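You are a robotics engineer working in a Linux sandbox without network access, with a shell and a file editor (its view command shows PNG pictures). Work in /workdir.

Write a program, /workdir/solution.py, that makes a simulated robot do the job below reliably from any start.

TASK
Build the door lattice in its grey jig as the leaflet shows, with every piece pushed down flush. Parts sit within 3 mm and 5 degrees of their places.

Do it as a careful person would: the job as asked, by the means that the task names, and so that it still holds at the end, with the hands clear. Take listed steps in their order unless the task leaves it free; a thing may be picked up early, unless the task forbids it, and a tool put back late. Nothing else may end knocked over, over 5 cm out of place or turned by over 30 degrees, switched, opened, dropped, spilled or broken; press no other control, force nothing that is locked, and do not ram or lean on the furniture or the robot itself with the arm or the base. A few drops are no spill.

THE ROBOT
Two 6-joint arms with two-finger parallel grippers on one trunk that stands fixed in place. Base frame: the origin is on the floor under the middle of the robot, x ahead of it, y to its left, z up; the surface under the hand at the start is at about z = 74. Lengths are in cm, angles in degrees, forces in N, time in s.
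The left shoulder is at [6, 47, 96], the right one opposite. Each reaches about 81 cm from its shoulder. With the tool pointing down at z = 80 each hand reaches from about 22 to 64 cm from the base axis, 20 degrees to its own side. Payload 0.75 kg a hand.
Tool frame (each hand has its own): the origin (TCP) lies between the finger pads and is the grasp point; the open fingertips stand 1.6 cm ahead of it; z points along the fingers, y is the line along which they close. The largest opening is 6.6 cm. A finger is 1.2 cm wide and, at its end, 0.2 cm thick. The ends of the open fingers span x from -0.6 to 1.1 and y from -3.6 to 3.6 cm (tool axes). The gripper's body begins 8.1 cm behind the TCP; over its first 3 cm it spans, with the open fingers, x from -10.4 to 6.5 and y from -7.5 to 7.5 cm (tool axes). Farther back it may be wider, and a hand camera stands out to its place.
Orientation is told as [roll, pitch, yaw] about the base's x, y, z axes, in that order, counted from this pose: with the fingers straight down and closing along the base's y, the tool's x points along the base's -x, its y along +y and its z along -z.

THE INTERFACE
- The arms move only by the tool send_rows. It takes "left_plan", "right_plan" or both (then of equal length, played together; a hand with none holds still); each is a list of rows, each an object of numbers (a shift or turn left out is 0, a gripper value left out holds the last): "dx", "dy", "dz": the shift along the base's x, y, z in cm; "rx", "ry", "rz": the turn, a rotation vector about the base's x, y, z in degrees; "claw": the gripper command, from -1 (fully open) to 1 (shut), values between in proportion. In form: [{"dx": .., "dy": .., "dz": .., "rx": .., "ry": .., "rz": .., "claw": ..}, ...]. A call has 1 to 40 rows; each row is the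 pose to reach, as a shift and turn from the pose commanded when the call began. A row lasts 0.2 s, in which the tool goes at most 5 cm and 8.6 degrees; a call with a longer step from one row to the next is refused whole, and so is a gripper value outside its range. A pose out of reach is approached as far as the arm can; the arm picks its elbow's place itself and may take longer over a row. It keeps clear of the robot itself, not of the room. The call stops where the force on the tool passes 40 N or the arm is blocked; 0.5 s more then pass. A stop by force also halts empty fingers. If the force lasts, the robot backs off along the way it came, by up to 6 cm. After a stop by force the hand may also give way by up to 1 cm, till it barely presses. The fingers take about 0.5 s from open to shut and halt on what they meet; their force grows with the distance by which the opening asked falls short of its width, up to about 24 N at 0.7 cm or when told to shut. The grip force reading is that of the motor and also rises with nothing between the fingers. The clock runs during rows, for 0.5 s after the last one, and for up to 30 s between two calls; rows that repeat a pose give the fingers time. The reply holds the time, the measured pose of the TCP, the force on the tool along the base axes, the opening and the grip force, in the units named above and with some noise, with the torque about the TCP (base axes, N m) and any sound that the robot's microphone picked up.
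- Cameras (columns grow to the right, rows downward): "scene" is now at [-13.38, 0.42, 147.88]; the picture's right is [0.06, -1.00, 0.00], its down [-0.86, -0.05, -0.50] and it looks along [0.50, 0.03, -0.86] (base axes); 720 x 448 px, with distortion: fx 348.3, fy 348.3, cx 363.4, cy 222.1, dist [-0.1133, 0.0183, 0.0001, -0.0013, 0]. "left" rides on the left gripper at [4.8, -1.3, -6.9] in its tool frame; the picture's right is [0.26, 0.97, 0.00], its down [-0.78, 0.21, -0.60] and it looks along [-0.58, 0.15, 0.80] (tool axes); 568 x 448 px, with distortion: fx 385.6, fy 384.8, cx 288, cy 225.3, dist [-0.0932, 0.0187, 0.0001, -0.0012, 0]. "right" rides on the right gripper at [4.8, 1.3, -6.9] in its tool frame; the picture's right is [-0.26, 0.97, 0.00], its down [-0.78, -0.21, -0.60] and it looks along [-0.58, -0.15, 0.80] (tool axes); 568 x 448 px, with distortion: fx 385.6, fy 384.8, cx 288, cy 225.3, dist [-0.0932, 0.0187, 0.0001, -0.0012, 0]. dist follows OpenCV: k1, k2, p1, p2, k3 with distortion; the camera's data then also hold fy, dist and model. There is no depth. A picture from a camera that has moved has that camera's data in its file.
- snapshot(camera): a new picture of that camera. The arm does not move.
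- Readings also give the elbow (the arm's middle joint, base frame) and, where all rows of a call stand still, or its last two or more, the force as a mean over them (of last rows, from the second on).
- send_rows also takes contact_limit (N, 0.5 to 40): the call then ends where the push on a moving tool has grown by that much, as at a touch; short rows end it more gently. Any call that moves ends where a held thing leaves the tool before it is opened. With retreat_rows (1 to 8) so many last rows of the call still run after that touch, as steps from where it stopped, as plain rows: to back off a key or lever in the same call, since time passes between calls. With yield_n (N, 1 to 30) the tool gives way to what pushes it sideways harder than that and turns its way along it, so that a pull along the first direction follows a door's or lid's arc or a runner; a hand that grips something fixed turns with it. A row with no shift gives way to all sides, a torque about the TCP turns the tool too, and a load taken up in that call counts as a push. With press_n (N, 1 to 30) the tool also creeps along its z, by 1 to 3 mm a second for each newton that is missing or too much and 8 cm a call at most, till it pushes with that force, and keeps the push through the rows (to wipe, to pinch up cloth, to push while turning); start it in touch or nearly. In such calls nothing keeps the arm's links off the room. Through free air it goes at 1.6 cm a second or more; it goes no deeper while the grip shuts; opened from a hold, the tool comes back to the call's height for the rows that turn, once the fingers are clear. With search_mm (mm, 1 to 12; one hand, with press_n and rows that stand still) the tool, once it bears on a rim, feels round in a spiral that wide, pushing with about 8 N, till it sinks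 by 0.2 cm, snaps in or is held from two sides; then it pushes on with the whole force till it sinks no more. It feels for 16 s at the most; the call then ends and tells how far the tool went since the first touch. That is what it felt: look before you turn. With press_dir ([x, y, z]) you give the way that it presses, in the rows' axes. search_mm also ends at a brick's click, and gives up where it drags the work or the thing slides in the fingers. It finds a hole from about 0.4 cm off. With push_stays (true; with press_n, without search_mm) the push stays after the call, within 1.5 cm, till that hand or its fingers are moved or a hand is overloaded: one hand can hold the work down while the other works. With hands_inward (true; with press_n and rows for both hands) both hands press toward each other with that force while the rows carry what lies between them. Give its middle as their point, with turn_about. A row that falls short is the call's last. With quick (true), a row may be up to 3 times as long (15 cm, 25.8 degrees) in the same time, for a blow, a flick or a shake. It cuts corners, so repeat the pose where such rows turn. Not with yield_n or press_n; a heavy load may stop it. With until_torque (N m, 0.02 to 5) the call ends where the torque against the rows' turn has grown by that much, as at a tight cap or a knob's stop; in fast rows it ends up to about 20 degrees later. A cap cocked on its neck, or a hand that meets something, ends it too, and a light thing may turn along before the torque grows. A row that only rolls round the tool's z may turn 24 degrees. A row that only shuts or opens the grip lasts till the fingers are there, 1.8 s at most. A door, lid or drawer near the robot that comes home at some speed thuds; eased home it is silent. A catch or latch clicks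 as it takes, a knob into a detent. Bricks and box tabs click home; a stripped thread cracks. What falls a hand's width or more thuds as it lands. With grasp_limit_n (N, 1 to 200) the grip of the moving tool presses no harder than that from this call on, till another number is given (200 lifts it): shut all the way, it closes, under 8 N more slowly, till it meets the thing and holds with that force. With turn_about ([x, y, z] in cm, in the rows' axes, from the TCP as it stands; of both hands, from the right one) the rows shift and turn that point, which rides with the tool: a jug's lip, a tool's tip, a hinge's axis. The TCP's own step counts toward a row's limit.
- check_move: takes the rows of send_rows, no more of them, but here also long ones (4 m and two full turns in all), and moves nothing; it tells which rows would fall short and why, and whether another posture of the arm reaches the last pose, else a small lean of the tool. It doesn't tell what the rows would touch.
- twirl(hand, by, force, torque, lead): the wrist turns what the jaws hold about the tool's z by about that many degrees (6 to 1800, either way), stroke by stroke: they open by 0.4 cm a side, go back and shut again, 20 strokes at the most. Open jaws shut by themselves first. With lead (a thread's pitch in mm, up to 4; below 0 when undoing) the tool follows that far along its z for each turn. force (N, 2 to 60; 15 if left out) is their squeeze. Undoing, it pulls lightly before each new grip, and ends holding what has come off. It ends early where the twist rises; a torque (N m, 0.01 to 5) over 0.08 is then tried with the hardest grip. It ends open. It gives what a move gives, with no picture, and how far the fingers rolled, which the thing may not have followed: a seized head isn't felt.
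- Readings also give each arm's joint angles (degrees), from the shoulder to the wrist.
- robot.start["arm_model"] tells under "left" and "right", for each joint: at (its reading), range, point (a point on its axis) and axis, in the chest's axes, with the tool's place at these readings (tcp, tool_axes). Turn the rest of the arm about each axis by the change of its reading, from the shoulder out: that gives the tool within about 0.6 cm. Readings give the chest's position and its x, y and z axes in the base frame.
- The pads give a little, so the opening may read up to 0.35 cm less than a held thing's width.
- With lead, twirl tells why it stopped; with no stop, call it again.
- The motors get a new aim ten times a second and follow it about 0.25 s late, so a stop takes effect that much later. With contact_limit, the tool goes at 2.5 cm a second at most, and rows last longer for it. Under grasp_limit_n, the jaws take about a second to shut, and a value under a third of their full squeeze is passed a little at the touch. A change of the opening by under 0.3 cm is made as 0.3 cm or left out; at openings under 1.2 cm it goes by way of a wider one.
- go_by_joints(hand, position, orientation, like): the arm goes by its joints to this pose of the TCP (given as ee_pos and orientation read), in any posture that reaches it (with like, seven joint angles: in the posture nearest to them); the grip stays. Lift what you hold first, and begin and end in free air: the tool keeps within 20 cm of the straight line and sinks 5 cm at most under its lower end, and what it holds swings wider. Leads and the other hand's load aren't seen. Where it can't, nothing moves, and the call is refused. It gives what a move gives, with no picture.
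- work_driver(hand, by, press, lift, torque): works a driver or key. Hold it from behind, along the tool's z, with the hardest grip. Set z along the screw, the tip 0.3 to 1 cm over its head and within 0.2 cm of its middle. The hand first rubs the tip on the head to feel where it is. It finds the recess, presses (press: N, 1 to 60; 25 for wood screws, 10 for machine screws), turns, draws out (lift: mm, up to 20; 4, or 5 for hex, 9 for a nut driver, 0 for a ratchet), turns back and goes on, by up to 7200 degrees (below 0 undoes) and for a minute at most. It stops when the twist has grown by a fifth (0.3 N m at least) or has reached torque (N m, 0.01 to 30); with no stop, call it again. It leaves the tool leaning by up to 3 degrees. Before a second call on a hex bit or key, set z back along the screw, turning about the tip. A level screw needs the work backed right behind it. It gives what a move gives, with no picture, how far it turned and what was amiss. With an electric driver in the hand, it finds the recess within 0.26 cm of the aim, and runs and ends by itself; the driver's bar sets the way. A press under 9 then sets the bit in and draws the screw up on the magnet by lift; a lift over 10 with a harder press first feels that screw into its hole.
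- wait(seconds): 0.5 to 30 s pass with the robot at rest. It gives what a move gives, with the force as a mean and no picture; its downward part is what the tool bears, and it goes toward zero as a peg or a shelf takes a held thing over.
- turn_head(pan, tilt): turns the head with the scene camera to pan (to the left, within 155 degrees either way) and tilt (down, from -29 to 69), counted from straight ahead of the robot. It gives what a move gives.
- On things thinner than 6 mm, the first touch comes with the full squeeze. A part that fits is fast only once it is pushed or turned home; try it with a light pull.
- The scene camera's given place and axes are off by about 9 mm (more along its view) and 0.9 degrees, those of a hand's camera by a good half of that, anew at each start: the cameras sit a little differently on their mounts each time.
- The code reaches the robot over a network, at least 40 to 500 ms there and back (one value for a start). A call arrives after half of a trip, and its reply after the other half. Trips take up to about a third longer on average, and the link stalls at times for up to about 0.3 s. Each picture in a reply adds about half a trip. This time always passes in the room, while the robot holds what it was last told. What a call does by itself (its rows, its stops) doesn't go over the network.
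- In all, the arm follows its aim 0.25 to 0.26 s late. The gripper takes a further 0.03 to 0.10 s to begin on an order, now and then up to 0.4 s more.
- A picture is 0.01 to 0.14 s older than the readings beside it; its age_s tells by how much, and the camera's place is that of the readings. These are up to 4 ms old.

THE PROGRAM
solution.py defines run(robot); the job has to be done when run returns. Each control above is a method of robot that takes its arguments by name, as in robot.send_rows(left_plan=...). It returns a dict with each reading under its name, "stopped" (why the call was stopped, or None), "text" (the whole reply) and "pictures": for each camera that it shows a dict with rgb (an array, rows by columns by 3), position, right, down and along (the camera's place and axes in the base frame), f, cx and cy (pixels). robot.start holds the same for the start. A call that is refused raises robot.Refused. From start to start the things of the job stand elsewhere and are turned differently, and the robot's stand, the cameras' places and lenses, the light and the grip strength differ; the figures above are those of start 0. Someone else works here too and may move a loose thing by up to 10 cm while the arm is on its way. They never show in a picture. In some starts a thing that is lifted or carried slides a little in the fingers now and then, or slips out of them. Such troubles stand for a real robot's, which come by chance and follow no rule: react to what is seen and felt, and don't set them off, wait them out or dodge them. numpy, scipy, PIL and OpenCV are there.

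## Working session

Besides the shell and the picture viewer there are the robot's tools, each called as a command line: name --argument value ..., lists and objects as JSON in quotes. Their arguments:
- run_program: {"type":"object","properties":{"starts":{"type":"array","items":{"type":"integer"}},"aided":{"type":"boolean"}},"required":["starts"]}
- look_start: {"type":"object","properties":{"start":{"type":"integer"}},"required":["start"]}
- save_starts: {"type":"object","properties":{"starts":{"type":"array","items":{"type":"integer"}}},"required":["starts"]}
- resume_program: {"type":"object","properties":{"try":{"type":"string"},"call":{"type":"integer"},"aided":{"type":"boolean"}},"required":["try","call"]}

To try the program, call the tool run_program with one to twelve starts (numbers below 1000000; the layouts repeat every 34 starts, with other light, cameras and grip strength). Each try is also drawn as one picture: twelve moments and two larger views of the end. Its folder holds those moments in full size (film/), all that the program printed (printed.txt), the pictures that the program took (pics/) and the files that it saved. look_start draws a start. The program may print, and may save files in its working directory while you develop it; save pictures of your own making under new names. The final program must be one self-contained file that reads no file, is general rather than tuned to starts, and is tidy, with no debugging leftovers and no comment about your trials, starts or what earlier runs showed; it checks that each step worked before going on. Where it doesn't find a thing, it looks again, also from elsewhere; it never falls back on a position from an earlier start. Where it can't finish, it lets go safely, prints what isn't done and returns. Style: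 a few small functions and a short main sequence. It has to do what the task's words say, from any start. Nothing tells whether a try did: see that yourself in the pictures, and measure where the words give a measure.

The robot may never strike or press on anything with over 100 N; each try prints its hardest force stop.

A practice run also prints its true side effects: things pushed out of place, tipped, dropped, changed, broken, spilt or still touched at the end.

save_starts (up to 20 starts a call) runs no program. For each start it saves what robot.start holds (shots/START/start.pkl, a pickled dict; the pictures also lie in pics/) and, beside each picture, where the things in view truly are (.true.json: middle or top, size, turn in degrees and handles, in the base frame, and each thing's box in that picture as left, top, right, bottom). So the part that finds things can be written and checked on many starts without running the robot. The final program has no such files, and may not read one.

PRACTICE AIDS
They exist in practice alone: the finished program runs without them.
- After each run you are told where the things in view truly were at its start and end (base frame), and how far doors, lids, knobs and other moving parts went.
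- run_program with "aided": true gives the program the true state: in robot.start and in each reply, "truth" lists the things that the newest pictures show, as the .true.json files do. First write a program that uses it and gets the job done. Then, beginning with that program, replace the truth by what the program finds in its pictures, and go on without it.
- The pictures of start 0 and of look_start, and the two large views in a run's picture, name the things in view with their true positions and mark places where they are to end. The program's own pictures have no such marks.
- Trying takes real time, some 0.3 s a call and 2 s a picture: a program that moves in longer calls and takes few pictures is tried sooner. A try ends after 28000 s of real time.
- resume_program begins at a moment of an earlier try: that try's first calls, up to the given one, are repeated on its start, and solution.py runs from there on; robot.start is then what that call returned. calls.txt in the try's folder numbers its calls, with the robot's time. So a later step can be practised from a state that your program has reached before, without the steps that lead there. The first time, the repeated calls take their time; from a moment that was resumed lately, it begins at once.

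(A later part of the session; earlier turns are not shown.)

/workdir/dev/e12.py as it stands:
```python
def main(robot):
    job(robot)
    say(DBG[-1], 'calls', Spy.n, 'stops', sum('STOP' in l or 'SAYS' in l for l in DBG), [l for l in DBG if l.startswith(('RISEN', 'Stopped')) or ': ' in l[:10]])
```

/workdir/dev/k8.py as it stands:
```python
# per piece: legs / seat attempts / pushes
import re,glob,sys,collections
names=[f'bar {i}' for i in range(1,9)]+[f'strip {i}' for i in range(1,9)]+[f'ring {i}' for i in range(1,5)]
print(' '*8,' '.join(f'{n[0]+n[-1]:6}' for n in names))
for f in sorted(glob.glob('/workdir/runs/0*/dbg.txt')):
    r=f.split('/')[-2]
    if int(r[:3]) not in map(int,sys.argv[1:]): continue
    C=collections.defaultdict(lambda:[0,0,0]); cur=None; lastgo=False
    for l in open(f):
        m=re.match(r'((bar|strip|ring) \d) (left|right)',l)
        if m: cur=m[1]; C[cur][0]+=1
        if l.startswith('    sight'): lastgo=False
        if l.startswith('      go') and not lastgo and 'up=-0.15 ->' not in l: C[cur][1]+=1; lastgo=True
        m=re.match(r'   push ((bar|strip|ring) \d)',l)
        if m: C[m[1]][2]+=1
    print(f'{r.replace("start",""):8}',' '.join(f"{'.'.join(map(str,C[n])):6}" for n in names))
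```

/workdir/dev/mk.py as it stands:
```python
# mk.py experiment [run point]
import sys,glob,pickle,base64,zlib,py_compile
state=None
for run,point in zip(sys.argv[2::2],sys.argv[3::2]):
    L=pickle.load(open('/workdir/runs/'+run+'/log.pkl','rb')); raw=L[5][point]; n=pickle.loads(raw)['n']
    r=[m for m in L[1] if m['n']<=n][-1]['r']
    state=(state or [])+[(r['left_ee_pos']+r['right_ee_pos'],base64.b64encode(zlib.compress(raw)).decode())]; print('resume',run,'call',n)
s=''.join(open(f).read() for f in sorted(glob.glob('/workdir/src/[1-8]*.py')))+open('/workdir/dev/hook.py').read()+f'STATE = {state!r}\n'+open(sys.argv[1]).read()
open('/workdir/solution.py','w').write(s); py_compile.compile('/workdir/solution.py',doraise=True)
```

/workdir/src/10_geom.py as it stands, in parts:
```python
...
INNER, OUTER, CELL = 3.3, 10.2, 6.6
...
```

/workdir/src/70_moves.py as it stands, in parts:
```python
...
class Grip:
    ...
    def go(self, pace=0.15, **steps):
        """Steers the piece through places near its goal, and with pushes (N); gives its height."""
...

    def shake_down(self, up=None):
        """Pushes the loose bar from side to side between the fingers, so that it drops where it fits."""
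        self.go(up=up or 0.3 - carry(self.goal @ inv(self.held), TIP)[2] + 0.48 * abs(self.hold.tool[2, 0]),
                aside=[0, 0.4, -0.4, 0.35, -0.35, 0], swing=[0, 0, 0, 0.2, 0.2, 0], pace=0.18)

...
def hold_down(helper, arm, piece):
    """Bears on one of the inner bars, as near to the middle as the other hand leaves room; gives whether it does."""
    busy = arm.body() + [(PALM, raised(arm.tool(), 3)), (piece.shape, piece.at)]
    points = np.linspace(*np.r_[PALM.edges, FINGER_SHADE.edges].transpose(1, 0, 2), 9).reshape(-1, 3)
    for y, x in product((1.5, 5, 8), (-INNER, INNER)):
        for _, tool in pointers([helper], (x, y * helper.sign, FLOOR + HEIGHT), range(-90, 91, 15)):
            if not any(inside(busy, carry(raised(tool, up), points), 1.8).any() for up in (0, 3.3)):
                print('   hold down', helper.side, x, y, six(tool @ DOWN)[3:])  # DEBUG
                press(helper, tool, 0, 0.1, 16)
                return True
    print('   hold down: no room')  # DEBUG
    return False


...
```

```bash
cd /workdir && cat src/30_arm.py src/40_survey.py; cat dev/t12.py; cat dev/hook.py
```

```text
# ------------------------------------------------------------------------------------ the arms

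DOWN = np.diag([-1.0, 1.0, -1.0, 1.0])
UPPER_ARM, FOREARM, HAND = (5.955, 0, 30), 30.0, 19.98
FULL_OPENING = 6.6
ROW_KEYS = ('dx', 'dy', 'dz', 'rx', 'ry', 'rz')
MODEL_SPREAD = np.r_[[2.5] * 6, 0.03, 0.15, [0.5] * 2, [2.0] * 3, 0.15, 0.15, [0.08] * 3, [0.4] * 3]
SOFTNESS = np.array([0.18, 0.18, 0.18, 0.87, 0.57, 2.0])
LOWEST_AIM, HIGHEST_AIM = [-174, -100, 13, -174, 4, -174], [174, 69.9, 176, 174, 125, 174]


def hand_pose(tip, yaw=0.0, lean=0.0, cross=0.0):
    """The tool with its fingertips at tip, turned by yaw, leaning ahead by lean and to its left by cross."""
    return pose(*tip, rz=yaw) @ pose(rx=cross) @ pose(ry=-lean) @ DOWN @ pose(*-TIP)


def links(q):
    """Elbow, wrist and tool, seen from the shoulder, for the six joint angles."""
    elbow = pose(rz=q[0]) @ pose(ry=q[1]) @ pose(*UPPER_ARM, ry=q[2])
    wrist = elbow @ pose(z=FOREARM, rz=q[3])
    return elbow, wrist, wrist @ pose(ry=q[4]) @ pose(z=HAND, rz=q[5])


def joint_angles(tool):
    """The joint angles for a tool pose seen from the shoulder; the arm is stretched if it is too far."""
    wrist = tool[:3, 3] - HAND * tool[:3, 2]
    upper, crank = norm(UPPER_ARM), np.arctan2(UPPER_ARM[0], UPPER_ARM[2])
    bend = np.arccos(np.clip((wrist @ wrist - upper ** 2 - FOREARM ** 2) / (2 * upper * FOREARM), -1, 1))
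    tilt = np.arctan2(norm(wrist[:2]), wrist[2]) - np.arctan2(FOREARM * np.sin(bend), upper + FOREARM * np.cos(bend))
    waist, shoulder, elbow = heading(wrist), np.degrees(tilt - crank), np.degrees(bend + crank)
    M = inv(pose(rz=waist) @ pose(ry=shoulder + elbow)) @ tool
    return np.array([waist, shoulder, elbow, heading(M[:2, 2]), np.degrees(np.arccos(np.clip(M[2, 2], -1, 1))),
                     heading((-M[2, 0], M[2, 1]))])


def slack(q):
    """How many degrees the arm stays inside the range in which it moves well."""
    return min(70 - q[1], (q[2] - 18) / 2, 165 - q[2], 120 - abs(q[3]), (q[4] - 12) / 2, 120 - q[4], 168 - abs(q[5]))


def sag(q, softness):
    """How far shoulder, elbow and wrist give under the arm's own weight."""
    elbow, wrist, tool = links(q)
    hand = tool[:3, 3] - 9 * tool[:3, 2]
    out = pose(rz=q[0])[:3, 0]
    weight = np.cross(hand - wrist[:3, 3], (0, 0, -0.07))
    loads = (0.14 * wrist[:3, 3] @ out - 8, 0.11 * (wrist - elbow)[:3, 3] @ out - 3.3,
             weight @ wrist[:3, 2], weight @ wrist[:3, 1])
    return np.r_[0, softness * loads, 0]


def droop_and_friction(q):
    """How far each joint hangs from its aim, and how much farther friction holds it back."""
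    load = sag(q, np.ones(4))
    return ([0, 1.467, 0.615, 0.03, -0.05, -0.05] + load * [0, 0.166, 0.132, 0.87, 0.565, 0],
            [0.28, 0.83, 0.37, 0.12, 0.06, 0.23] + load * [0, 0.052, 0, 0, 0.2, 0])


def fingers(tool, opening, finger=FINGER_SHADE):
    return [(finger, tool @ pose(y=opening / 2)), (finger, tool @ pose(y=-opening / 2) @ np.diag([1, -1, 1, 1]))]


class Arm:
    """One arm. Its joint readings are off, so it learns from its camera where its hand truly is."""

    def __init__(self, robot, side):
        self.robot, self.side, self.sign = robot, side, 1 if side == 'left' else -1
        start = robot.start
        self.shoulder = np.add(start['chest position'], start['arm_model'][side]['point'][1]).round()
        self.note(start)
        self.aim, self.strain, self.stopped = self.q.copy(), np.zeros(6), False
        self.given_camera = inv(self.read_tool(self.q)) @ View(start['pictures'][side]).read
        self.camera = self.given_camera
        self.jig, self.model, self.sightings = np.eye(4), np.zeros(len(MODEL_SPREAD)), []

    def note(self, reply):
        axes = Rotation.from_euler('xyz', reply[f'{self.side}_orientation'], degrees=True).as_matrix()
        self.q = joint_angles(frame(axes, reply[f'{self.side}_ee_pos'] - self.shoulder) @ DOWN)
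        self.opening, self.posture = reply[f'{self.side}_grip_width'], list(reply[f'{self.side}_joint angles'])

    def read_tool(self, q):
        return pose(*self.shoulder) @ links(q)[2]

    def mount(self, model):
        """The shoulder in the jig's frame."""
        return inv(self.jig) @ pose(*self.shoulder + model[10:13], *model[13:15])

    def tool(self, q=None, model=None):
        """Where the tool truly is, now or at other joint readings."""
        q, model = self.q if q is None else q, self.model if model is None else model
        return self.mount(model) @ links(q + model[:6] + sag(q, model[6:10]))[2] @ pose(*model[15:])

    def joints(self, tool):
        """The joint readings at which the tool truly has this pose."""
        q = joint_angles(inv(self.mount(self.model)) @ tool @ inv(pose(*self.model[15:]))) - self.model[:6]
        return q - sag(q, self.model[6:10])

    def tip(self):
        return carry(self.tool(), TIP)

    def learn(self, view):
        """Fits the arm's errors to all that its camera has seen, this view included."""
        def residuals(model):
            return np.concatenate([change(self.tool(q, model), tool) / ([0.03] * 3 + [0.08] * 3)
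                                   for q, tool in self.sightings] + [model / MODEL_SPREAD])

        self.sightings.append((self.q, view.at @ inv(self.camera)))
        fit = least_squares(residuals, self.model, loss='soft_l1', f_scale=2, x_scale=MODEL_SPREAD, max_nfev=12)
        self.model = fit.x

    def snapshot(self):
        """A new picture of the hand's camera, placed where the arm believes it is."""
        view = View(self.robot.snapshot(camera=self.side)['pictures'][self.side])
        view.at = self.tool() @ self.camera
        view.shades = fingers(self.tool(), self.opening)
        return view

    def order(self, control, **arguments):
        try:
            reply = getattr(self.robot, control)(**arguments)
        except self.robot.Refused as refusal:
            raise Trouble(f'the {self.side} arm refused: {refusal}')
        self.note(reply)
        return reply

    def send(self, aims, opening=None, **options):
        """Plays rows of joint aims and notes where the arm got to."""
        rows = [self.aim]
        for aim in np.clip(aims, LOWEST_AIM, HIGHEST_AIM):
            step = change(self.read_tool(rows[-1]), self.read_tool(aim))
            rows += list(np.linspace(rows[-1], aim, int(max(norm(step[:3]) / 4, norm(step[3:]) / 7.5)) + 2)[1:])
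        for first in range(1, len(rows), 40):
            start, batch = self.read_tool(self.aim), rows[first:first + 40]
            plan = [dict(zip(ROW_KEYS, change(start, self.read_tool(q)).tolist())) for q in batch]
            if opening is not None:
                plan[0]['claw'] = float(np.clip(1 - 2 * opening / FULL_OPENING, -1, 1))
            reply = self.order('send_rows', **{f'{self.side}_plan': plan}, **options)
            self.aim = batch[-1]
            if reply['stopped'] or 'out of reach' in reply['text']:
                self.aim, self.strain, self.stopped = self.q, np.zeros(6), True
                raise Trouble(f'the {self.side} arm was stopped')

    def jump(self, tool):
        """Goes by the joints through free air; after it the aim is known exactly."""
        q = self.joints(tool)
        goal = self.read_tool(q)
        angles = Rotation.from_matrix((goal @ DOWN)[:3, :3]).as_euler('xyz', degrees=True)
        self.order('go_by_joints', hand=self.side, position=goal[:3, 3].tolist(), orientation=angles.tolist(),
                   like=self.posture)
        self.aim, self.strain, self.stopped = q, np.zeros(6), False

    def recover(self):
        """After a stop, lifts the hand and makes sure of its aim again."""
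        if self.stopped:
            self.move(self.above(7), pace=1)
            self.jump(self.tool())

    def inward(self, tool):
        return unit((self.mount(self.model) - tool)[:3, 3] * [1, 1, 0])

    def in_reach(self, tool):
        """The pose, drawn toward the shoulder as far as it must be."""
        inward = self.inward(tool)
        for _ in range(80):
            q = self.joints(tool)
            if q[1] < 70.2 and q[2] > 16:
                break
            tool = pose(*0.2 * inward) @ tool
        return tool

    def path(self, start, goal, pace, rows=1):
        """Joint readings along a straight way of the fingertips, at about pace cm a row; the wrist rolls as it can."""
        first, last = self.joints(start)[5], self.joints(goal)[5]
        start, goal = start @ pose(*TIP, rz=-first), goal @ pose(*TIP, rz=-last)
        step = change(start, goal)
        turn = norm(step[3:] + (last - first) * start[:3, 2])
        count = int(np.ceil(max(norm(step[:3]) / pace, turn / min(6, 4 * pace), rows)))
        return [self.joints(self.in_reach(changed(start, step * k) @ pose(rz=first + (last - first) * k) @ pose(*-TIP)))
                for k in np.arange(1, count + 1) / count]

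    def led(self, way, forces=(0, 0, 0)):
        """Aims that run ahead of the joint readings in a way by as much as friction holds each joint back.

        With forces (N), they run farther ahead, so that the fingertips come to push like that."""
        droop, friction = droop_and_friction(self.q)
        aims, last = [], self.q
        lead = np.clip((self.aim - self.strain + droop - last) / friction, -1, 1)
        for q, self.strain in zip(way, np.broadcast_to(forces, (len(way), 3)) @ self.levers(way[-1]).T * SOFTNESS):
            droop, friction = droop_and_friction(q)
            lead, last = np.clip(lead + (q - last) / 0.04, -1, 1), q
            aims.append(q + lead * friction - droop + self.strain)
        return aims

    def levers(self, q):
        """The torque on each joint for a force of 1 N at the fingertips, along each axis."""
        tips = [carry(self.tool(q + step), TIP) for step in np.r_[np.zeros((1, 6)), np.eye(6)] * np.degrees(0.001)]
        return 10 * (tips[1:] - tips[0])

    def move(self, *tools, pace=2.0, opening=None):
        """Moves through these poses, to within some millimetres."""
        way, start = [], self.tool()
        for tool in tools:
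            way += self.path(start, tool, pace)
            start = tool
        self.send(self.led(way), opening)

    def above(self, level):
        """The tool straight above where it is, with its fingertips at least at a level."""
        return raised(self.tool(), max(level - self.tip()[2], 0))

    def grip(self, opening, rows=3, **options):
        self.send([self.aim] * rows, opening, **options)

    def settle(self, tool, within, tries=4):
        """Comes down on a pose in free air, and sets the fingertips right to within so much along the tool's axes."""
        shift = np.zeros(3)
        for _ in range(tries):
            self.move(pose(*shift) @ raised(tool, 0.3), pose(*shift) @ tool, pace=0.15)
            miss = self.tip() - carry(tool, TIP)
            print('      settle', miss)  # DEBUG
            if norm(miss @ tool[:3, :3] / within * [1, 1, 0.7]) < 1:
                break
            shift -= 0.5 * miss

    def rest(self):
        """Takes the strain off the joints, so that they do not creep."""
        self.send([self.aim] * 2)

    def body(self):
        """The hand, as it hides things from the other cameras."""
        return fingers(self.tool(), self.opening) + [(PALM, self.tool())]


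# ------------------------------------------------------------------------------------ finding the bench

def find_jig(view, things):
    """The jig's pose in the base frame, from a picture of the scene camera; None if it does not show."""
    grid, table = 0.25, 74.0
    xs, ys = np.arange(15, 105, grid), np.arange(-70, 75, grid)
    top = view.from_above(xs, ys, table + 1.5)
    brightness = top.sum(2) + 1
    wood = np.clip(12 * (top[..., 0] - top[..., 2]) / brightness, -1, 1) * (brightness > 150)
    offsets = np.stack(np.meshgrid(np.arange(-24, 24, grid), np.arange(-36, 50, grid), [0], indexing='ij'), -1)[:, :, 0]
    best = []
    for yaw in np.arange(-15, 15.1, 1.5):
        x, y, _ = np.moveaxis(carry(pose(rz=-yaw), offsets), -1, 0)
        pattern = sum(weight * ((x > x0 - m) & (x < x1 + m) & (y > y0 - m) & (y < y1 + m))
                      for x0, x1, y0, y1 in TRAYS for weight, m in ((2, 0), (-1, 2.5)))
        _, score, _, (column, row) = cv2.minMaxLoc(cv2.matchTemplate(wood, pattern.astype(np.float32), cv2.TM_CCORR))
        best.append((score, xs[row] + 24, ys[column] + 36, yaw))
    _, x, y, yaw = max(best)
    view.at = inv(pose(x, y, table - TABLE, rz=yaw)) @ view.read
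    search_camera(view, things, [1, 1, 1.5, 0.3, 0.3, 1], blur=3)
    if fit_camera(view, things, (2,) * 6, (3, 2, 2)) < 0.5:
        return None
    jig, view.at = six(view.read @ inv(view.at)), view.read
    return view.slid(pose(*jig[:3], rz=jig[5]), table - TABLE)


def find_fingers(arm):
    """Finds where the hand's camera sits, from the fingertips in its picture."""
    backdrop = (Shape('jig', [box(-200, 200, -200, 200, 20, 21)]), np.eye(4))
    for opening in (FULL_OPENING, 5.5, 4.5, 6.0):
        arm.grip(opening)
        view = arm.snapshot()
        view.at, view.shades = arm.given_camera, fingers(np.eye(4), arm.opening, FINGER_ROOT)
        things = fingers(np.eye(4), arm.opening, FINGER_POINT) + [backdrop]
        for spread, blur in ((0.7, 25), (0.25, 6)):
            search_camera(view, things, [spread] * 3 + [0.01] * 3, blur)
        if fit_camera(view, things, [0.5] * 3 + [0.15] * 3, (16, 10, 6, 3, 2, 2)) > 0.74:
            arm.camera = view.at
            return arm.grip(FULL_OPENING)
    raise Trouble(f'the {arm.side} camera does not show its fingers')


SURVEY = [((-8, 8, 14), -35, 10, 0), ((-8, 4, 9), -10, 15, -10), ((2, 6, 7), -40, 38, 0), ((-2, 10, 7), -90, 25, 15),
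          ((-6, 2, 6), 0, 35, 0), ((-9, 8, 6), -70, 0, 0), ((-14, 14, 8), -20, 0, 0), ((-12, 24, 9), -50, 15, 0)]


def calibrate(arm, things):
    """Looks at the jig from a round of poses, and learns from that where the hand truly is."""
    for (x, y, z), yaw, lean, cross in SURVEY:
        arm.move(hand_pose((x, y * arm.sign, z), yaw * arm.sign, lean, cross * arm.sign))
        if arm.camera is arm.given_camera:
            find_fingers(arm)
        view = arm.snapshot()
        doubt = 0.5 ** len(arm.sightings)
        if doubt > 0.1:
            search_camera(view, things, np.array([1.6] * 3 + [3.0] * 3) * doubt, max(12 * doubt, 4))
        share = fit_camera(view, things, (1,) * 3 + (2,) * 3, (5, 3, 2))
        print('  cal', arm.side, round(share, 2))  # DEBUG
        if share > 0.55:
            arm.learn(view)
    if len(arm.sightings) < 5:
        raise Trouble(f'the {arm.side} camera does not show the jig')
# is there room for the holding hand?
exec(open('/workdir/dev/util.py').read())
L=load('041_start50'); S=pickle.loads(L[5]['bar 4 done']); b=Bench.__new__(Bench); b.arms=[]; b.pieces=kit()
for d in S['arms']: a=Arm.__new__(Arm); vars(a).update(d); b.arms.append(a)
def press(*a): pass
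for p in b.pieces[4:]:
    p.at=raised(p.place,1.2)
    for k in range(3):
        leg=best_leg(b.arms,p,0,p.at,p.alike(p.place)); p.tried+=[(leg.arm.side,leg.hold.key)]*5
        a=leg.arm; a.q=a.joints(p.at@leg.turn@leg.hold.tool); a.opening=leg.hold.span; t=time.time()
        print(p.name,a.side,leg.hold.key,end=' '); hold_down(b.other(a),a,p)
print(time.time()-t)
for bar in b.pieces[:4]:
    for arm, tool in pointers(b.arms[1:], (bar.place[0, 3], -12.7, 0.3), (0, 15, 30))[:1]: print(clashes([(q.shape,q.place) for q in b.pieces[:5]],tool,0))


import pickle, time, base64, zlib
LOG, MOV, KEEP, SEEN, POINTS = [], [], {}, [], {}
say, DBG = print, []
def print(*a): DBG.append(' '.join(map(str, a)))
class Spy:
    n = 0
    def __init__(s, robot): s.robot, s.start, s.Refused = robot, robot.start, robot.Refused
    def __getattr__(s, name):
        def call(**kw):
            r = getattr(s.robot, name)(**kw); Spy.n += 1
            if name == 'snapshot': pic = r['pictures'][kw['camera']]; LOG.append(dict(cam=kw['camera'], pic={k: v for k, v in pic.items() if k != 'rgb'}, n=Spy.n, key=pic['rgb'][::40, ::40].tobytes()))
            else: MOV.append(dict(name=name, n=Spy.n, r={k: v for k, v in r.items() if k.endswith(('pos', 'force', 'width', 'clock'))}))
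            if r.get('stopped'): print('   STOP', Spy.n, r['stopped'])
            t = r.get('text', '')
            for line in t.split('\n'):
                if line.strip() and not line.strip().startswith(('left_', 'right_', 'left joints', 'right joints', 'stopped in', 'stops so far', 'clock', 'chest', 'head')) and name != 'snapshot': print('   SAYS', Spy.n, line[:200])
            return r
        return call
np.set_printoptions(precision=2, suppress=True, linewidth=220)
def flat(things): return [(vars(s), at) for s, at in things]
def keep(name, views, things):
    print('      #', len(SEEN), 'call', Spy.n)
    SEEN.append(dict(name=name, n=Spy.n, things=flat(things), views=[dict(i=[k for k, l in enumerate(LOG) if l['key'] == v.rgb[::40, ::40].tobytes()][-1], at=v.at, shades=flat(v.shades)) for v in views]))
def checkpoint(name, bench, grip=None):
    while name in POINTS: name += '+'
    POINTS[name] = pickle.dumps(dict(n=Spy.n, grip=grip and dict(piece=bench.pieces.index(grip.piece), arm=bench.arms.index(grip.arm), hold=vars(grip.hold), goal=grip.goal, held=grip.held), arms=[{k: v for k, v in vars(a).items() if k != 'robot'} for a in bench.arms],
                                     pieces=[dict(at=p.at, lost=p.lost) for p in bench.pieces]))
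    print('POINT', name, Spy.n)
def restore(robot):
    if STATE is None: return None
    S = pickle.loads(zlib.decompress(base64.b64decode(min(STATE, key=lambda s: norm(np.r_[robot.start['left_ee_pos'], robot.start['right_ee_pos']] - s[0]))[1]))); Spy.n = S['n']
    b = Bench.__new__(Bench); b.robot = robot; b.arms = []; b.pieces = []
    for d in S['arms']:
        a = Arm.__new__(Arm); a.strain = np.zeros(6); a.stopped = False; a.posture = list(robot.start[d['side'] + '_joint angles']); vars(a).update(d); a.robot = robot; b.arms.append(a)
    b.pieces = kit()
    for p, d in zip(b.pieces, S['pieces']): p.at = d['at']; p.lost = d.get('lost', False)
    if S.get('grip'):
        d = S['grip']; h = Hold.__new__(Hold); vars(h).update(d['hold'])
        b.grip = Grip(b, b.pieces[d['piece']], Leg(0, b.arms[d['arm']], h, np.eye(4), d['goal'])); b.grip.held = d['held']
    return b
job = run
def run(robot):
    try: main(Spy(robot))
    except Exception:
        import traceback; print('CRASH', traceback.format_exc()); say(DBG[-1][-900:])
    finally: open('dbg.txt', 'w').write('\n'.join(DBG)); pickle.dump((LOG, MOV, KEEP, robot.start, SEEN, POINTS), open('log.pkl', 'wb'))
```

```bash
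cd /workdir && python3 - <<'E'
import re
p='src/70_moves.py'; s=open(p).read()
s=s.replace("""    def shake_down(self, up=None):
        \"\"\"Pushes the loose bar from side to side between the fingers, so that it drops where it fits.\"\"\"
        self.go(up=up or 0.3 -""","""    def shake_down(self):
        \"\"\"Pushes the loose bar from side to side between the fingers, so that it drops where it fits.\"\"\"
        self.go(up=0.3 -""")
s=s.replace("""    \"\"\"Bears on one of the inner bars, as near to the middle as the other hand leaves room; gives whether it does.\"\"\"""","""    \"\"\"Bears on a lower bar, as near to the middle as the other hand leaves room; gives whether it does.\"\"\"""")
s=s.replace("""    for y, x in product((1.5, 5, 8), (-INNER, INNER)):
""","""    for x, y in sorted(product((-INNER, INNER, -OUTER), (1.5, 5, 8)), key=norm):
""")
open(p,'w').write(s)
E
python3 dev/t12.py 2>&1 | tail -60
```

```text
bar 5 left (0, 1.5, 0.0, 180, 20)    hold down right -3.3 1.5 [ 31.3  -31.3   85.99]
bar 5 left (0, 5.2, 0.0, 180, 10)    hold down right -3.3 1.5 [ 31.3  -31.3   85.99]
bar 5 left (0, 0, 0, 180, 20)    hold down right -3.3 1.5 [ 31.3  -31.3   85.99]
bar 6 right (0, 8.0, 0.0, 180, 20)    hold down left 3.3 8 [-26.11 -34.03 -71.75]
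bar 6 left (0, 8.0, 0.0, 180, 20)    hold down right 3.3 1.5 [ 26.11 -34.03  71.75]
bar 6 right (0, 6.7, 0.0, 180, 25)    hold down left 3.3 8 [-26.11 -34.03 -71.75]
bar 7 right (0, 1.5, 0.0, 180, 20)    hold down left 3.3 5 [-28.71 -37.42 -71.06]
bar 7 right (0, 5.2, 0.0, 180, 10)    hold down left 3.3 5 [-28.71 -37.42 -71.06]
bar 7 right (0, 0, 0, 0, 20)    hold down left -3.3 8 [-31.3  -31.3  -85.99]
bar 8 right (0, 0, 0, 0, 10)    hold down left -3.3 1.5 [-26.11 -34.03 -71.75]
bar 8 right (0, 0, 0, 180, 10)    hold down left -3.3 1.5 [-26.11 -34.03 -71.75]
bar 8 right (0, 1.5, 0.0, 180, 10)    hold down left -3.3 1.5 [-26.11 -34.03 -71.75]
strip 1 right (0, 2.7, 0.0, 180, 44)    hold down left -10.2 1.5 [  5.76 -43.74  14.25]
strip 1 right (0, 2.7, 0.0, 180, 44)    hold down left -10.2 1.5 [  5.76 -43.74  14.25]
strip 1 right (0, 2.7, 0.0, 180, 41)    hold down left -10.2 1.5 [  0. -44.   0.]
strip 2 right (0, 2.2, -0.4, -90, 25)    hold down left -3.3 1.5 [-28.71 -37.42 -71.06]
strip 2 right (0, 2.2, -0.4, -90, 30)    hold down left -3.3 1.5 [-26.11 -34.03 -71.75]
strip 2 right (0, 2.2, 0.4, 90, 30)    hold down left -3.3 1.5 [-11.78 -28.43 -43.95]
strip 3 left (0, 1.0, 0.0, 180, 10)    hold down right 3.3 1.5 [ 26.11 -34.03  71.75]
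strip 3 left (0, 1.4, 0.0, 180, 10)    hold down right 3.3 1.5 [ 26.11 -34.03  71.75]
strip 3 left (0, 2.0, 0.0, 180, 10)    hold down right 3.3 1.5 [ 26.11 -34.03  71.75]
strip 4 right (0, 1.0, 0.0, 180, 0)    hold down left -3.3 5 [-28.71 -37.42 -71.06]
strip 4 right (0, 1.0, 0.0, 0, 10)    hold down left -3.3 5 [-28.71 -37.42 -71.06]
strip 4 right (0, 1.0, 0.0, 180, 10)    hold down left -3.3 5 [-26.11 -34.03 -71.75]
strip 5 left (0, 2.7, 0.0, 180, 30)    hold down right -3.3 1.5 [  5.24 -19.54  29.69]
strip 5 left (0, 2.0, 0.0, 180, 34)    hold down right -3.3 1.5 [  5.24 -19.54  29.69]
strip 5 left (0, 1.4, 0.0, 180, 34)    hold down right -3.3 1.5 [  3.27 -24.86  14.76]
strip 6 right (0, 1.4, 0.0, 180, 25)    hold down left -3.3 1.5 [ -9.16 -34.19 -29.05]
strip 6 right (0, 0.0, 0.0, 180, 30)    hold down left -3.3 1.5 [ -9.16 -34.19 -29.05]
strip 6 right (0, 0.0, 0.0, 0, 30)    hold down left -3.3 1.5 [ -9.16 -34.19 -29.05]
strip 7 right (0, 0.0, 0.0, 0, 25)    hold down: no room
strip 7 right (0, 0.0, 0.0, 180, 25)    hold down: no room
strip 7 right (0, 1.4, 0.0, 180, 20)    hold down: no room
strip 8 right (0, 0.0, 0.0, 0, 0)    hold down left 3.3 1.5 [-22.99 -39.83 -56.91]
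strip 8 right (0, 0.0, 0.0, 180, 0)    hold down left 3.3 1.5 [-22.99 -39.83 -56.91]
strip 8 right (0, 0.0, 0.0, 0, 10)    hold down left -3.3 5 [-34.4  -34.4  -85.15]
ring 1 right (0, 0, 0, -90, 38)    hold down left -3.3 5 [-26.11 -34.03 -71.75]
ring 1 right (0, 0, 0, 90, 38)    hold down left -3.3 5 [-26.11 -34.03 -71.75]
ring 1 right (0, 0, 0, 90, 41)    hold down left -3.3 5 [-26.11 -34.03 -71.75]
ring 2 left (0, 0, 0, 90, 25)    hold down right -3.3 1.5 [ 27.41 -27.41  86.94]
ring 2 left (0, 0, 0, -90, 25)    hold down right -3.3 1.5 [ 27.41 -27.41  86.94]
ring 2 left (0, 0, 0, 90, 30)    hold down right -3.3 1.5 [ 27.41 -27.41  86.94]
ring 3 right (0, 0, 0, 90, 10)    hold down left -3.3 5 [ -9.81 -23.69 -44.27]
ring 3 right (0, 0, 0, -90, 10)    hold down left -3.3 5 [ -9.81 -23.69 -44.27]
ring 3 right (0, 0, 0, 90, 20)    hold down left -3.3 1.5 [-26.11 -34.03 -71.75]
ring 4 right (0, 0, 0, 90, 10)    hold down: no room
ring 4 right (0, 0, 0, -90, 10)    hold down: no room
ring 4 right (0, 0, 0, 90, 20)    hold down left 3.3 5 [-28.71 -37.42 -71.06]
0.2916529178619385
False
False
False
False
```

```bash
cd /workdir && python3 dev/final.py tmp/final_b.py && python3 dev/mk.py dev/e12.py
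```

```text
1633 lines; over 120: []
long functions [('cast', 24), ('carry_piece', 28), ('install', 23), ('__init__', 25)]
```

run_program --starts '[73,75,77,83,104,108,112,118]'

```text
start 73: the program ran to its end; ended at 2296 s after 1206 calls; force stops 2, the hardest at 40 N; side effects: none; picture: runs/051_start73/film.png
truly, at the start (base frame, cm): 
truly, at the end (base frame, cm): 
Not flush in the jig: bar 5, bar 6, bar 7, bar 8, strip 1, strip 2, strip 3, strip 4, strip 5, strip 6, strip 7, strip 8, ring 1, ring 2, ring 3, ring 4. calls 1206 stops 2 ['bar 2: the right arm was stopped', 'Stopped: bar 5 does not go in.']

start 75: the program ran to its end; ended at 2607 s after 1373 calls; force stops 0; side effects: none; picture: runs/051_start75/film.png
truly, at the start (base frame, cm): 
truly, at the end (base frame, cm): frame bar middle [66.5, -3.0, 76.0], turned -90.0 degrees; lattice strip middle [59.6, -3.0, 76.0], turned -90.0 degrees; lattice strip middle [53.0, -3.0, 76.0], turned -90.0 degrees; frame bar middle [46.1, -3.0, 76.0], turned -90.0 degrees; frame bar middle [56.3, 7.2, 76.0], turned 0.0 degrees; lattice strip middle [56.3, 0.3, 76.0], turned 0.0 degrees; lattice strip middle [56.3, -6.3, 76.0], turned 180.0 degrees; frame bar middle [56.3, -13.2, 76.0], turned 180.0 degrees; diagonal brace middle [62.8, 3.6, 76.0], turned 45.0 degrees; diagonal brace middle [62.8, 3.6, 76.0], turned 135.0 degrees; diagonal brace middle [62.9, -9.6, 76.0], turned -45.0 degrees; diagonal brace middle [62.9, -9.6, 76.0], turned 46.0 degrees; diagonal brace middle [49.7, 3.6, 76.0], turned 135.0 degrees; diagonal brace middle [49.7, 3.6, 76.0], turned 45.0 degrees; diagonal brace middle [49.7, -9.6, 76.0], turned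 45.0 degrees; diagonal brace middle [49.7, -9.6, 76.0], turned -45.0 degrees
All pieces sit flush in the jig. calls 1373 stops 0 []

start 77: the program ran to its end; ended at 2693 s after 1411 calls; force stops 0; side effects: none; picture: runs/051_start77/film.png
truly, at the start (base frame, cm): 
truly, at the end (base frame, cm): frame bar middle [66.5, -3.0, 76.0], turned -90.0 degrees; lattice strip middle [59.6, -3.0, 76.0], turned -90.0 degrees; lattice strip middle [53.0, -3.0, 76.0], turned -90.0 degrees; frame bar middle [46.1, -3.0, 76.0], turned -90.0 degrees; frame bar middle [56.3, 7.2, 76.0], turned 0.0 degrees; lattice strip middle [56.3, 0.3, 76.0], turned 0.0 degrees; lattice strip middle [56.3, -6.3, 76.0], turned 180.0 degrees; frame bar middle [56.3, -13.2, 76.0], turned -180.0 degrees; diagonal brace middle [62.8, 3.6, 76.0], turned 45.0 degrees; diagonal brace middle [62.9, 3.6, 76.0], turned 135.0 degrees; diagonal brace middle [62.8, -9.6, 76.0], turned -45.0 degrees; diagonal brace middle [62.9, -9.6, 76.1], turned 45.0 degrees; diagonal brace middle [49.7, 3.6, 76.0], turned 135.0 degrees; diagonal brace middle [49.7, 3.6, 76.0], turned 45.0 degrees; diagonal brace middle [49.7, -9.6, 76.0], turned 45.0 degrees; diagonal brace middle [49.7, -9.6, 76.0], turned -45.0 degrees
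All pieces sit flush in the jig. calls 1411 stops 0 ['bar 2: no hand reaches bar 2', 'bar 2: no hand reaches bar 2', 'RISEN bar 6 (np.float64(0.024777099044110282), array([ 0.33, -0.01]))']

start 83: the program ran to its end; ended at 1535 s after 785 calls; force stops 0; side effects: none; picture: runs/051_start83/film.png
truly, at the start (base frame, cm): 
truly, at the end (base frame, cm): 
Not flush in the jig: strip 1, strip 2, strip 3, strip 4, strip 5, strip 6, strip 7, strip 8, ring 1, ring 2, ring 3, ring 4. calls 785 stops 2 ['bar 8: bar 8 is not in the fingers', 'strip 1: the left arm was stopped', 'strip 1: no hand reaches strip 1', 'strip 1: no hand reaches strip 1', 'strip 1: no hand reaches strip 1', 'strip 1: no hand reaches strip 1', 'strip 1: no hand reaches strip 1', 'strip 1: no hand reaches strip 1', 'strip 1: no hand reaches strip 1', 'strip 1: no hand reaches strip 1', 'strip 1: no hand reaches strip 1', 'strip 1: no hand reaches strip 1', 'Stopped: strip 1 does not go in.']

start 104: the program ran to its end; ended at 2356 s after 1267 calls; force stops 0; side effects: none; picture: runs/051_start104/film.png
truly, at the start (base frame, cm): 
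truly, at the end (base frame, cm): frame bar middle [66.5, -3.0, 76.0], turned -90.0 degrees; lattice strip middle [59.6, -3.0, 76.0], turned -90.0 degrees; lattice strip middle [53.0, -3.0, 76.0], turned -90.0 degrees; frame bar middle [46.1, -3.0, 76.0], turned -90.0 degrees; frame bar middle [56.3, 7.2, 76.1], turned 0.0 degrees; lattice strip middle [56.3, 0.3, 76.0], turned 0.0 degrees; lattice strip middle [56.3, -6.3, 76.0], turned -180.0 degrees; frame bar middle [56.3, -13.2, 76.0], turned 180.0 degrees; diagonal brace middle [62.9, 3.6, 76.0], turned 45.0 degrees; diagonal brace middle [62.8, 3.5, 76.1], turned 135.0 degrees; diagonal brace middle [62.8, -9.6, 76.1], turned -45.0 degrees; diagonal brace middle [62.8, -9.6, 76.1], turned 46.0 degrees; diagonal brace middle [49.7, 3.6, 76.0], turned 135.0 degrees; diagonal brace middle [49.7, 3.6, 76.0], turned 45.0 degrees; diagonal brace middle [49.7, -9.6, 76.0], turned 45.0 degrees; diagonal brace middle [49.7, -9.6, 76.0], turned -45.0 degrees
All pieces sit flush in the jig. calls 1267 stops 0 ['RISEN strip 6 (np.float64(0.0746602753315043), array([0.05, 0.21]))']

start 108: the program ran to its end; ended at 3027 s after 1640 calls; force stops 0; side effects: none; picture: runs/051_start108/film.png
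truly, at the start (base frame, cm): 
truly, at the end (base frame, cm): frame bar middle [66.5, -3.0, 76.1], turned -90.0 degrees; lattice strip middle [59.6, -3.0, 76.0], turned -90.0 degrees; lattice strip middle [53.0, -3.0, 76.0], turned -90.0 degrees; frame bar middle [46.1, -3.0, 76.0], turned -90.0 degrees; frame bar middle [56.3, 7.2, 76.1], turned 0.0 degrees; lattice strip middle [56.3, 0.3, 76.0], turned 0.0 degrees; lattice strip middle [56.3, -6.3, 76.0], turned -180.0 degrees; frame bar middle [56.3, -13.2, 76.1], turned -180.0 degrees; diagonal brace middle [62.9, 3.6, 76.1], turned 45.0 degrees; diagonal brace middle [62.9, 3.6, 76.0], turned 135.0 degrees; diagonal brace middle [62.9, -9.6, 76.1], turned -45.0 degrees; diagonal brace middle [62.9, -9.6, 76.1], turned 45.0 degrees; diagonal brace middle [49.7, 3.6, 76.0], turned 135.0 degrees; diagonal brace middle [49.7, 3.6, 76.0], turned 45.0 degrees; diagonal brace middle [49.7, -9.6, 76.0], turned 45.0 degrees; diagonal brace middle [49.7, -9.6, 76.0], turned -45.0 degrees
All pieces sit flush in the jig. calls 1640 stops 0 ['RISEN bar 1 (np.float64(0.010714170661771476), array([-0.01,  0.54]))', 'RISEN bar 6 (np.float64(0.009493535153985445), array([0.27, 0.  ]))', 'RISEN bar 7 (np.float64(0.017620655097669215), array([0.39, 0.22]))', 'RISEN bar 8 (np.float64(0.015015235161291414), array([0.69, 0.32]))', 'RISEN strip 1 (np.float64(0.010967952514083001), array([0.1 , 0.21]))']

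start 112: the program ran to its end; ended at 3282 s after 1883 calls; force stops 0; side effects: none; picture: runs/051_start112/film.png
truly, at the start (base frame, cm): 
truly, at the end (base frame, cm): frame bar middle [66.5, -3.1, 76.0], turned -90.0 degrees; lattice strip middle [59.6, -3.0, 76.0], turned -90.0 degrees; lattice strip middle [53.0, -3.0, 76.0], turned -90.0 degrees; frame bar middle [46.1, -3.0, 76.0], turned -90.0 degrees; frame bar middle [56.3, 7.2, 76.0], turned 0.0 degrees; lattice strip middle [56.3, 0.3, 76.0], turned 0.0 degrees; lattice strip middle [56.3, -6.3, 76.0], turned -180.0 degrees; frame bar middle [56.3, -13.2, 76.0], turned -180.0 degrees; diagonal brace middle [62.9, 3.6, 76.0], turned 45.0 degrees; diagonal brace middle [62.9, 3.6, 76.0], turned 135.0 degrees; diagonal brace middle [62.9, -9.6, 76.0], turned -45.0 degrees; diagonal brace middle [62.9, -9.6, 76.0], turned 45.0 degrees; diagonal brace middle [49.7, 3.6, 76.0], turned 135.0 degrees; diagonal brace middle [49.7, 3.6, 76.0], turned 45.0 degrees; diagonal brace middle [49.7, -9.6, 76.0], turned 135.0 degrees; diagonal brace middle [47.1, -10.3, 76.9], turned 156.0 degrees
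All pieces sit flush in the jig. calls 1883 stops 0 ['RISEN bar 6 (np.float64(0.03653934801720028), array([0.24, 0.02]))', 'RISEN bar 7 (np.float64(0.019525669165807738), array([-0.05,  0.61]))', 'RISEN strip 5 (np.float64(0.039306658860052295), array([0.35, 0.1 ]))', 'RISEN strip 6 (np.float64(0.038062184764117046), array([0.13, 0.3 ]))']

start 118: the program ran to its end; ended at 2728 s after 1500 calls; force stops 0; side effects: none; picture: runs/051_start118/film.png
truly, at the start (base frame, cm): 
truly, at the end (base frame, cm): frame bar middle [66.5, -3.0, 76.0], turned -90.0 degrees; lattice strip middle [59.6, -3.0, 76.0], turned -90.0 degrees; lattice strip middle [53.0, -3.0, 76.0], turned -90.0 degrees; frame bar middle [46.1, -3.0, 76.0], turned -90.0 degrees; frame bar middle [56.3, 7.2, 76.0], turned 0.0 degrees; lattice strip middle [56.3, 0.3, 76.0], turned 0.0 degrees; lattice strip middle [56.3, -6.3, 76.0], turned -180.0 degrees; frame bar middle [56.3, -13.2, 76.0], turned -180.0 degrees; diagonal brace middle [62.9, 3.6, 76.0], turned 45.0 degrees; diagonal brace middle [62.9, 3.6, 76.0], turned 135.0 degrees; diagonal brace middle [62.9, -9.6, 76.0], turned -45.0 degrees; diagonal brace middle [62.9, -9.6, 76.0], turned 45.0 degrees; diagonal brace middle [49.7, 3.6, 76.0], turned 135.0 degrees; diagonal brace middle [49.7, 3.6, 76.0], turned 45.0 degrees; diagonal brace middle [49.7, -9.6, 76.0], turned 45.0 degrees; diagonal brace middle [49.7, -9.6, 76.0], turned -45.0 degrees
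All pieces sit flush in the jig. calls 1500 stops 0 []
```

```bash
cd /workdir && ls runs | tail -10 && cat dev/k3.py && cat dev/ends.py && cat dev/seq.py && cat dev/s2.py
```

```text
049_start50
050_start53
051_start104
051_start108
051_start112
051_start118
051_start73
051_start75
051_start77
051_start83
# k3.py run piece [max lines] : the story of one piece
import sys,re
sys.path.insert(0,'/workdir/dev')
import numpy as np
from scipy.spatial.transform import Rotation as R
L=open(f'/workdir/runs/{sys.argv[1]}/dbg.txt').read().split('\n'); name=sys.argv[2]; N=int(sys.argv[3]) if len(sys.argv)>3 else 30
def P(s):
    v=np.array(s.split(),float); M=R.from_rotvec(v[3:],degrees=True).as_matrix()
    return f'({v[0]:.1f},{v[1]:.1f},{v[2]:.2f} y{np.degrees(np.arctan2(M[1,0],M[0,0])):.0f} p{np.degrees(np.arcsin(M[2,0])):.0f} r{np.degrees(np.arctan2(M[2,1],M[2,2])):.0f})'
on=False; out=[]; 
for i,l in enumerate(L):
    if re.match(name+' (left|right)',l) or (not on and (l.startswith('    measure '+name) or l.startswith('    seek '+name))): on=True
    if on and (l.startswith('POINT '+name+' done') or l.startswith('GAVE UP')): break
    if not on: continue
    b=re.findall(r'\[([^\]]*)\]',l)
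    if re.match(name+' (left|right) drag',l): out.append('DRAG '+l.split()[2][0]+' '+re.sub(' +',' ',' | '.join(b)))
    elif re.match(name+' (left|right)',l): out.append(l[len(name)+1:].split('[')[0]+'->'+','.join(b[0].split()[:2])+' c'+l.split()[-1]+':')
    elif not out: out.append('')
    if l.startswith('    measure') or l.startswith('    sight'): out[-1]+=f' {l.split()[0][0].upper()}{L[i+1].split()[1]} {l.split()[3]}{P(b[1])}'
    elif l.startswith('      drag'): out[-1]+=' d'+re.sub(' +',' ',' '.join(b[0].split()[:3]))
    elif l.startswith('    thread'): out[-1]+=' TH'+l.split()[3]+' '+' '.join(b[0].split()[:3])
    elif l.startswith('    seek'): out[-1]+=' k'+l.split()[5]
    elif l.startswith('DROP'): out[-1]+=' DROP'+P(b[0])
    elif l.startswith('      gripped'): out[-1]+=' g'+l.split()[1]
    elif l.startswith('   push'): out[-1]+=' P'
    elif 'STOP' in l or 'SAYS' in l: out[-1]+=' !!'+l.strip()[:110]
    elif l.startswith(name+':'): out[-1]+=' T:'+l.split(': ')[1][-22:]
print('==',*sys.argv[1:3]); print('\n'.join(o[:520] for o in out[:N]))
# ends.py run... : last hand pictures of runs
import sys,glob,cv2,numpy as np
sys.path.insert(0,'/workdir/dev')
from mont import mont
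ims=[]
for r in sys.argv[2:]:
    fs=sorted(glob.glob(f'/workdir/runs/{r}/pics/*.png'),key=lambda s:int(s.split('/')[-1].split('_')[0]))
    im=cv2.imread(fs[-1])[::-1,::-1].copy(); cv2.putText(im,r,(5,22),0,0.7,(0,255,255),2); ims.append(im)
mont(ims,int(sys.argv[1]),'/workdir/tmp/s.png')
# seq.py run first last step cols scale [side] : a run's pictures in sequence
import sys,glob,cv2,numpy as np
sys.path.insert(0,'/workdir/dev')
from mont import mont
r,a,b,st,cols,sc=sys.argv[1],*map(int,sys.argv[2:6]),float(sys.argv[6])
fs=sorted((f for f in glob.glob(f'/workdir/runs/{r}/pics/*.png') if '/000_' not in f),key=lambda s:int(s.split('/')[-1].split('_')[0]))
snaps=[l.split()[:2] for l in open(f'/workdir/runs/{r}/calls.txt') if 'snapshot' in l]
ims=[]
for k in [k for k in range(a,min(b,len(fs))) if len(sys.argv)<8 or sys.argv[7] in fs[k]][::st]:
    im=cv2.resize(cv2.imread(fs[k])[::-1,::-1],None,fx=sc,fy=sc,interpolation=cv2.INTER_AREA).copy()
    cv2.putText(im,f"{k}{fs[k].split('_')[-1][0]} c{snaps[k][0]}",(3,15),0,0.5,(0,255,255),2); ims.append(im)
print(len(fs),len(snaps)); mont(ims,cols,'/workdir/tmp/s.png')
# s2.py half scale cols run:k:view[:raw] ... : crops around the measured piece, with its outline
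exec(open('/workdir/dev/util.py').read())
ims=[];C={}; half,scale=int(sys.argv[1]),int(sys.argv[2])
for a in sys.argv[4:]:
    run,k,i,*raw=a.split(':')
    if run not in C: C[run]=load(run)
    vs,th=seen_views(C[run][0],C[run][4][int(k)]); v=vs[int(i)]
    im=overlay(v,th,[len(th)-1],scale,False,dots=not raw)
    u=(v.pixels(carry(inv(v.at),th[-1][1][:3,3]))*scale).astype(int); h=half*scale
    im=cv2.copyMakeBorder(im,h,h,h,h,0); u=np.clip(u,0,np.array(im.shape[1::-1])-2*h-1)
    im=np.ascontiguousarray(im[u[1]:u[1]+2*h,u[0]:u[0]+2*h][::-1,::-1]); cv2.putText(im,a[4:],(5,20),0,0.6,(0,255,255),2); ims.append(im)
mont(ims,int(sys.argv[3]),'/workdir/tmp/s.png')
```

```bash
cd /workdir && python3 dev/ends.py 4 051_start73 051_start75 051_start77 051_start83 051_start104 051_start108 051_start112 051_start118; python3 dev/k8.py 51
```

```text
         b1     b2     b3     b4     b5     b6     b7     b8     s1     s2     s3     s4     s5     s6     s7     s8     r1     r2     r3     r4    
051_104  2.1.0  2.1.0  1.1.0  1.1.0  1.2.4  1.2.1  2.2.1  2.2.1  2.1.1  1.1.3  2.1.1  1.1.1  2.1.1  1.1.1  1.1.1  1.1.1  1.1.0  1.1.0  1.1.0  1.1.0 
051_108  2.1.5  2.1.0  2.2.0  1.1.0  1.2.5  1.2.2  2.2.1  2.2.1  2.1.4  1.1.1  2.1.1  1.1.1  2.1.2  1.1.1  1.1.1  3.5.1  1.1.0  1.1.0  1.1.0  1.1.0 
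051_112  2.1.0  2.1.0  1.1.0  1.1.0  1.2.7  1.2.2  2.2.2  2.2.1  1.1.2  1.1.2  2.1.2  1.1.1  2.1.2  1.1.2  1.1.1  6.6.12 1.1.1  1.2.0  2.1.0  1.1.0 
051_118  2.1.0  2.1.0  1.1.0  1.1.0  2.3.13 1.2.1  2.2.3  2.2.1  1.1.1  1.1.1  2.1.3  1.1.3  2.1.1  1.1.1  1.1.1  1.1.1  1.1.0  1.1.0  1.1.0  1.1.1 
051_73   3.1.0  3.1.0  1.1.0  1.1.0  12.36.0 0.0.0  0.0.0  0.0.0  0.0.0  0.0.0  0.0.0  0.0.0  0.0.0  0.0.0  0.0.0  0.0.0  0.0.0  0.0.0  0.0.0  0.0.0 
051_75   2.1.0  2.1.0  1.1.0  1.1.0  1.2.7  2.3.1  2.2.1  2.2.1  2.2.2  1.1.2  2.1.1  1.1.1  2.1.2  1.1.1  1.1.1  1.1.1  1.1.0  1.1.0  1.1.0  1.1.0 
051_77   2.1.0  4.2.0  1.1.0  1.1.0  1.2.4  1.2.2  2.2.1  2.3.1  2.1.1  1.1.2  2.1.1  1.1.1  2.1.1  1.1.3  1.1.1  1.1.1  1.1.0  1.1.0  1.1.1  1.1.0 
051_83   2.1.0  2.1.0  1.1.0  1.1.0  1.2.4  1.2.4  2.2.1  3.2.1  2.1.0  0.0.0  0.0.0  0.0.0  0.0.0  0.0.0  0.0.0  0.0.0  0.0.0  0.0.0  0.0.0  0.0.0 
```

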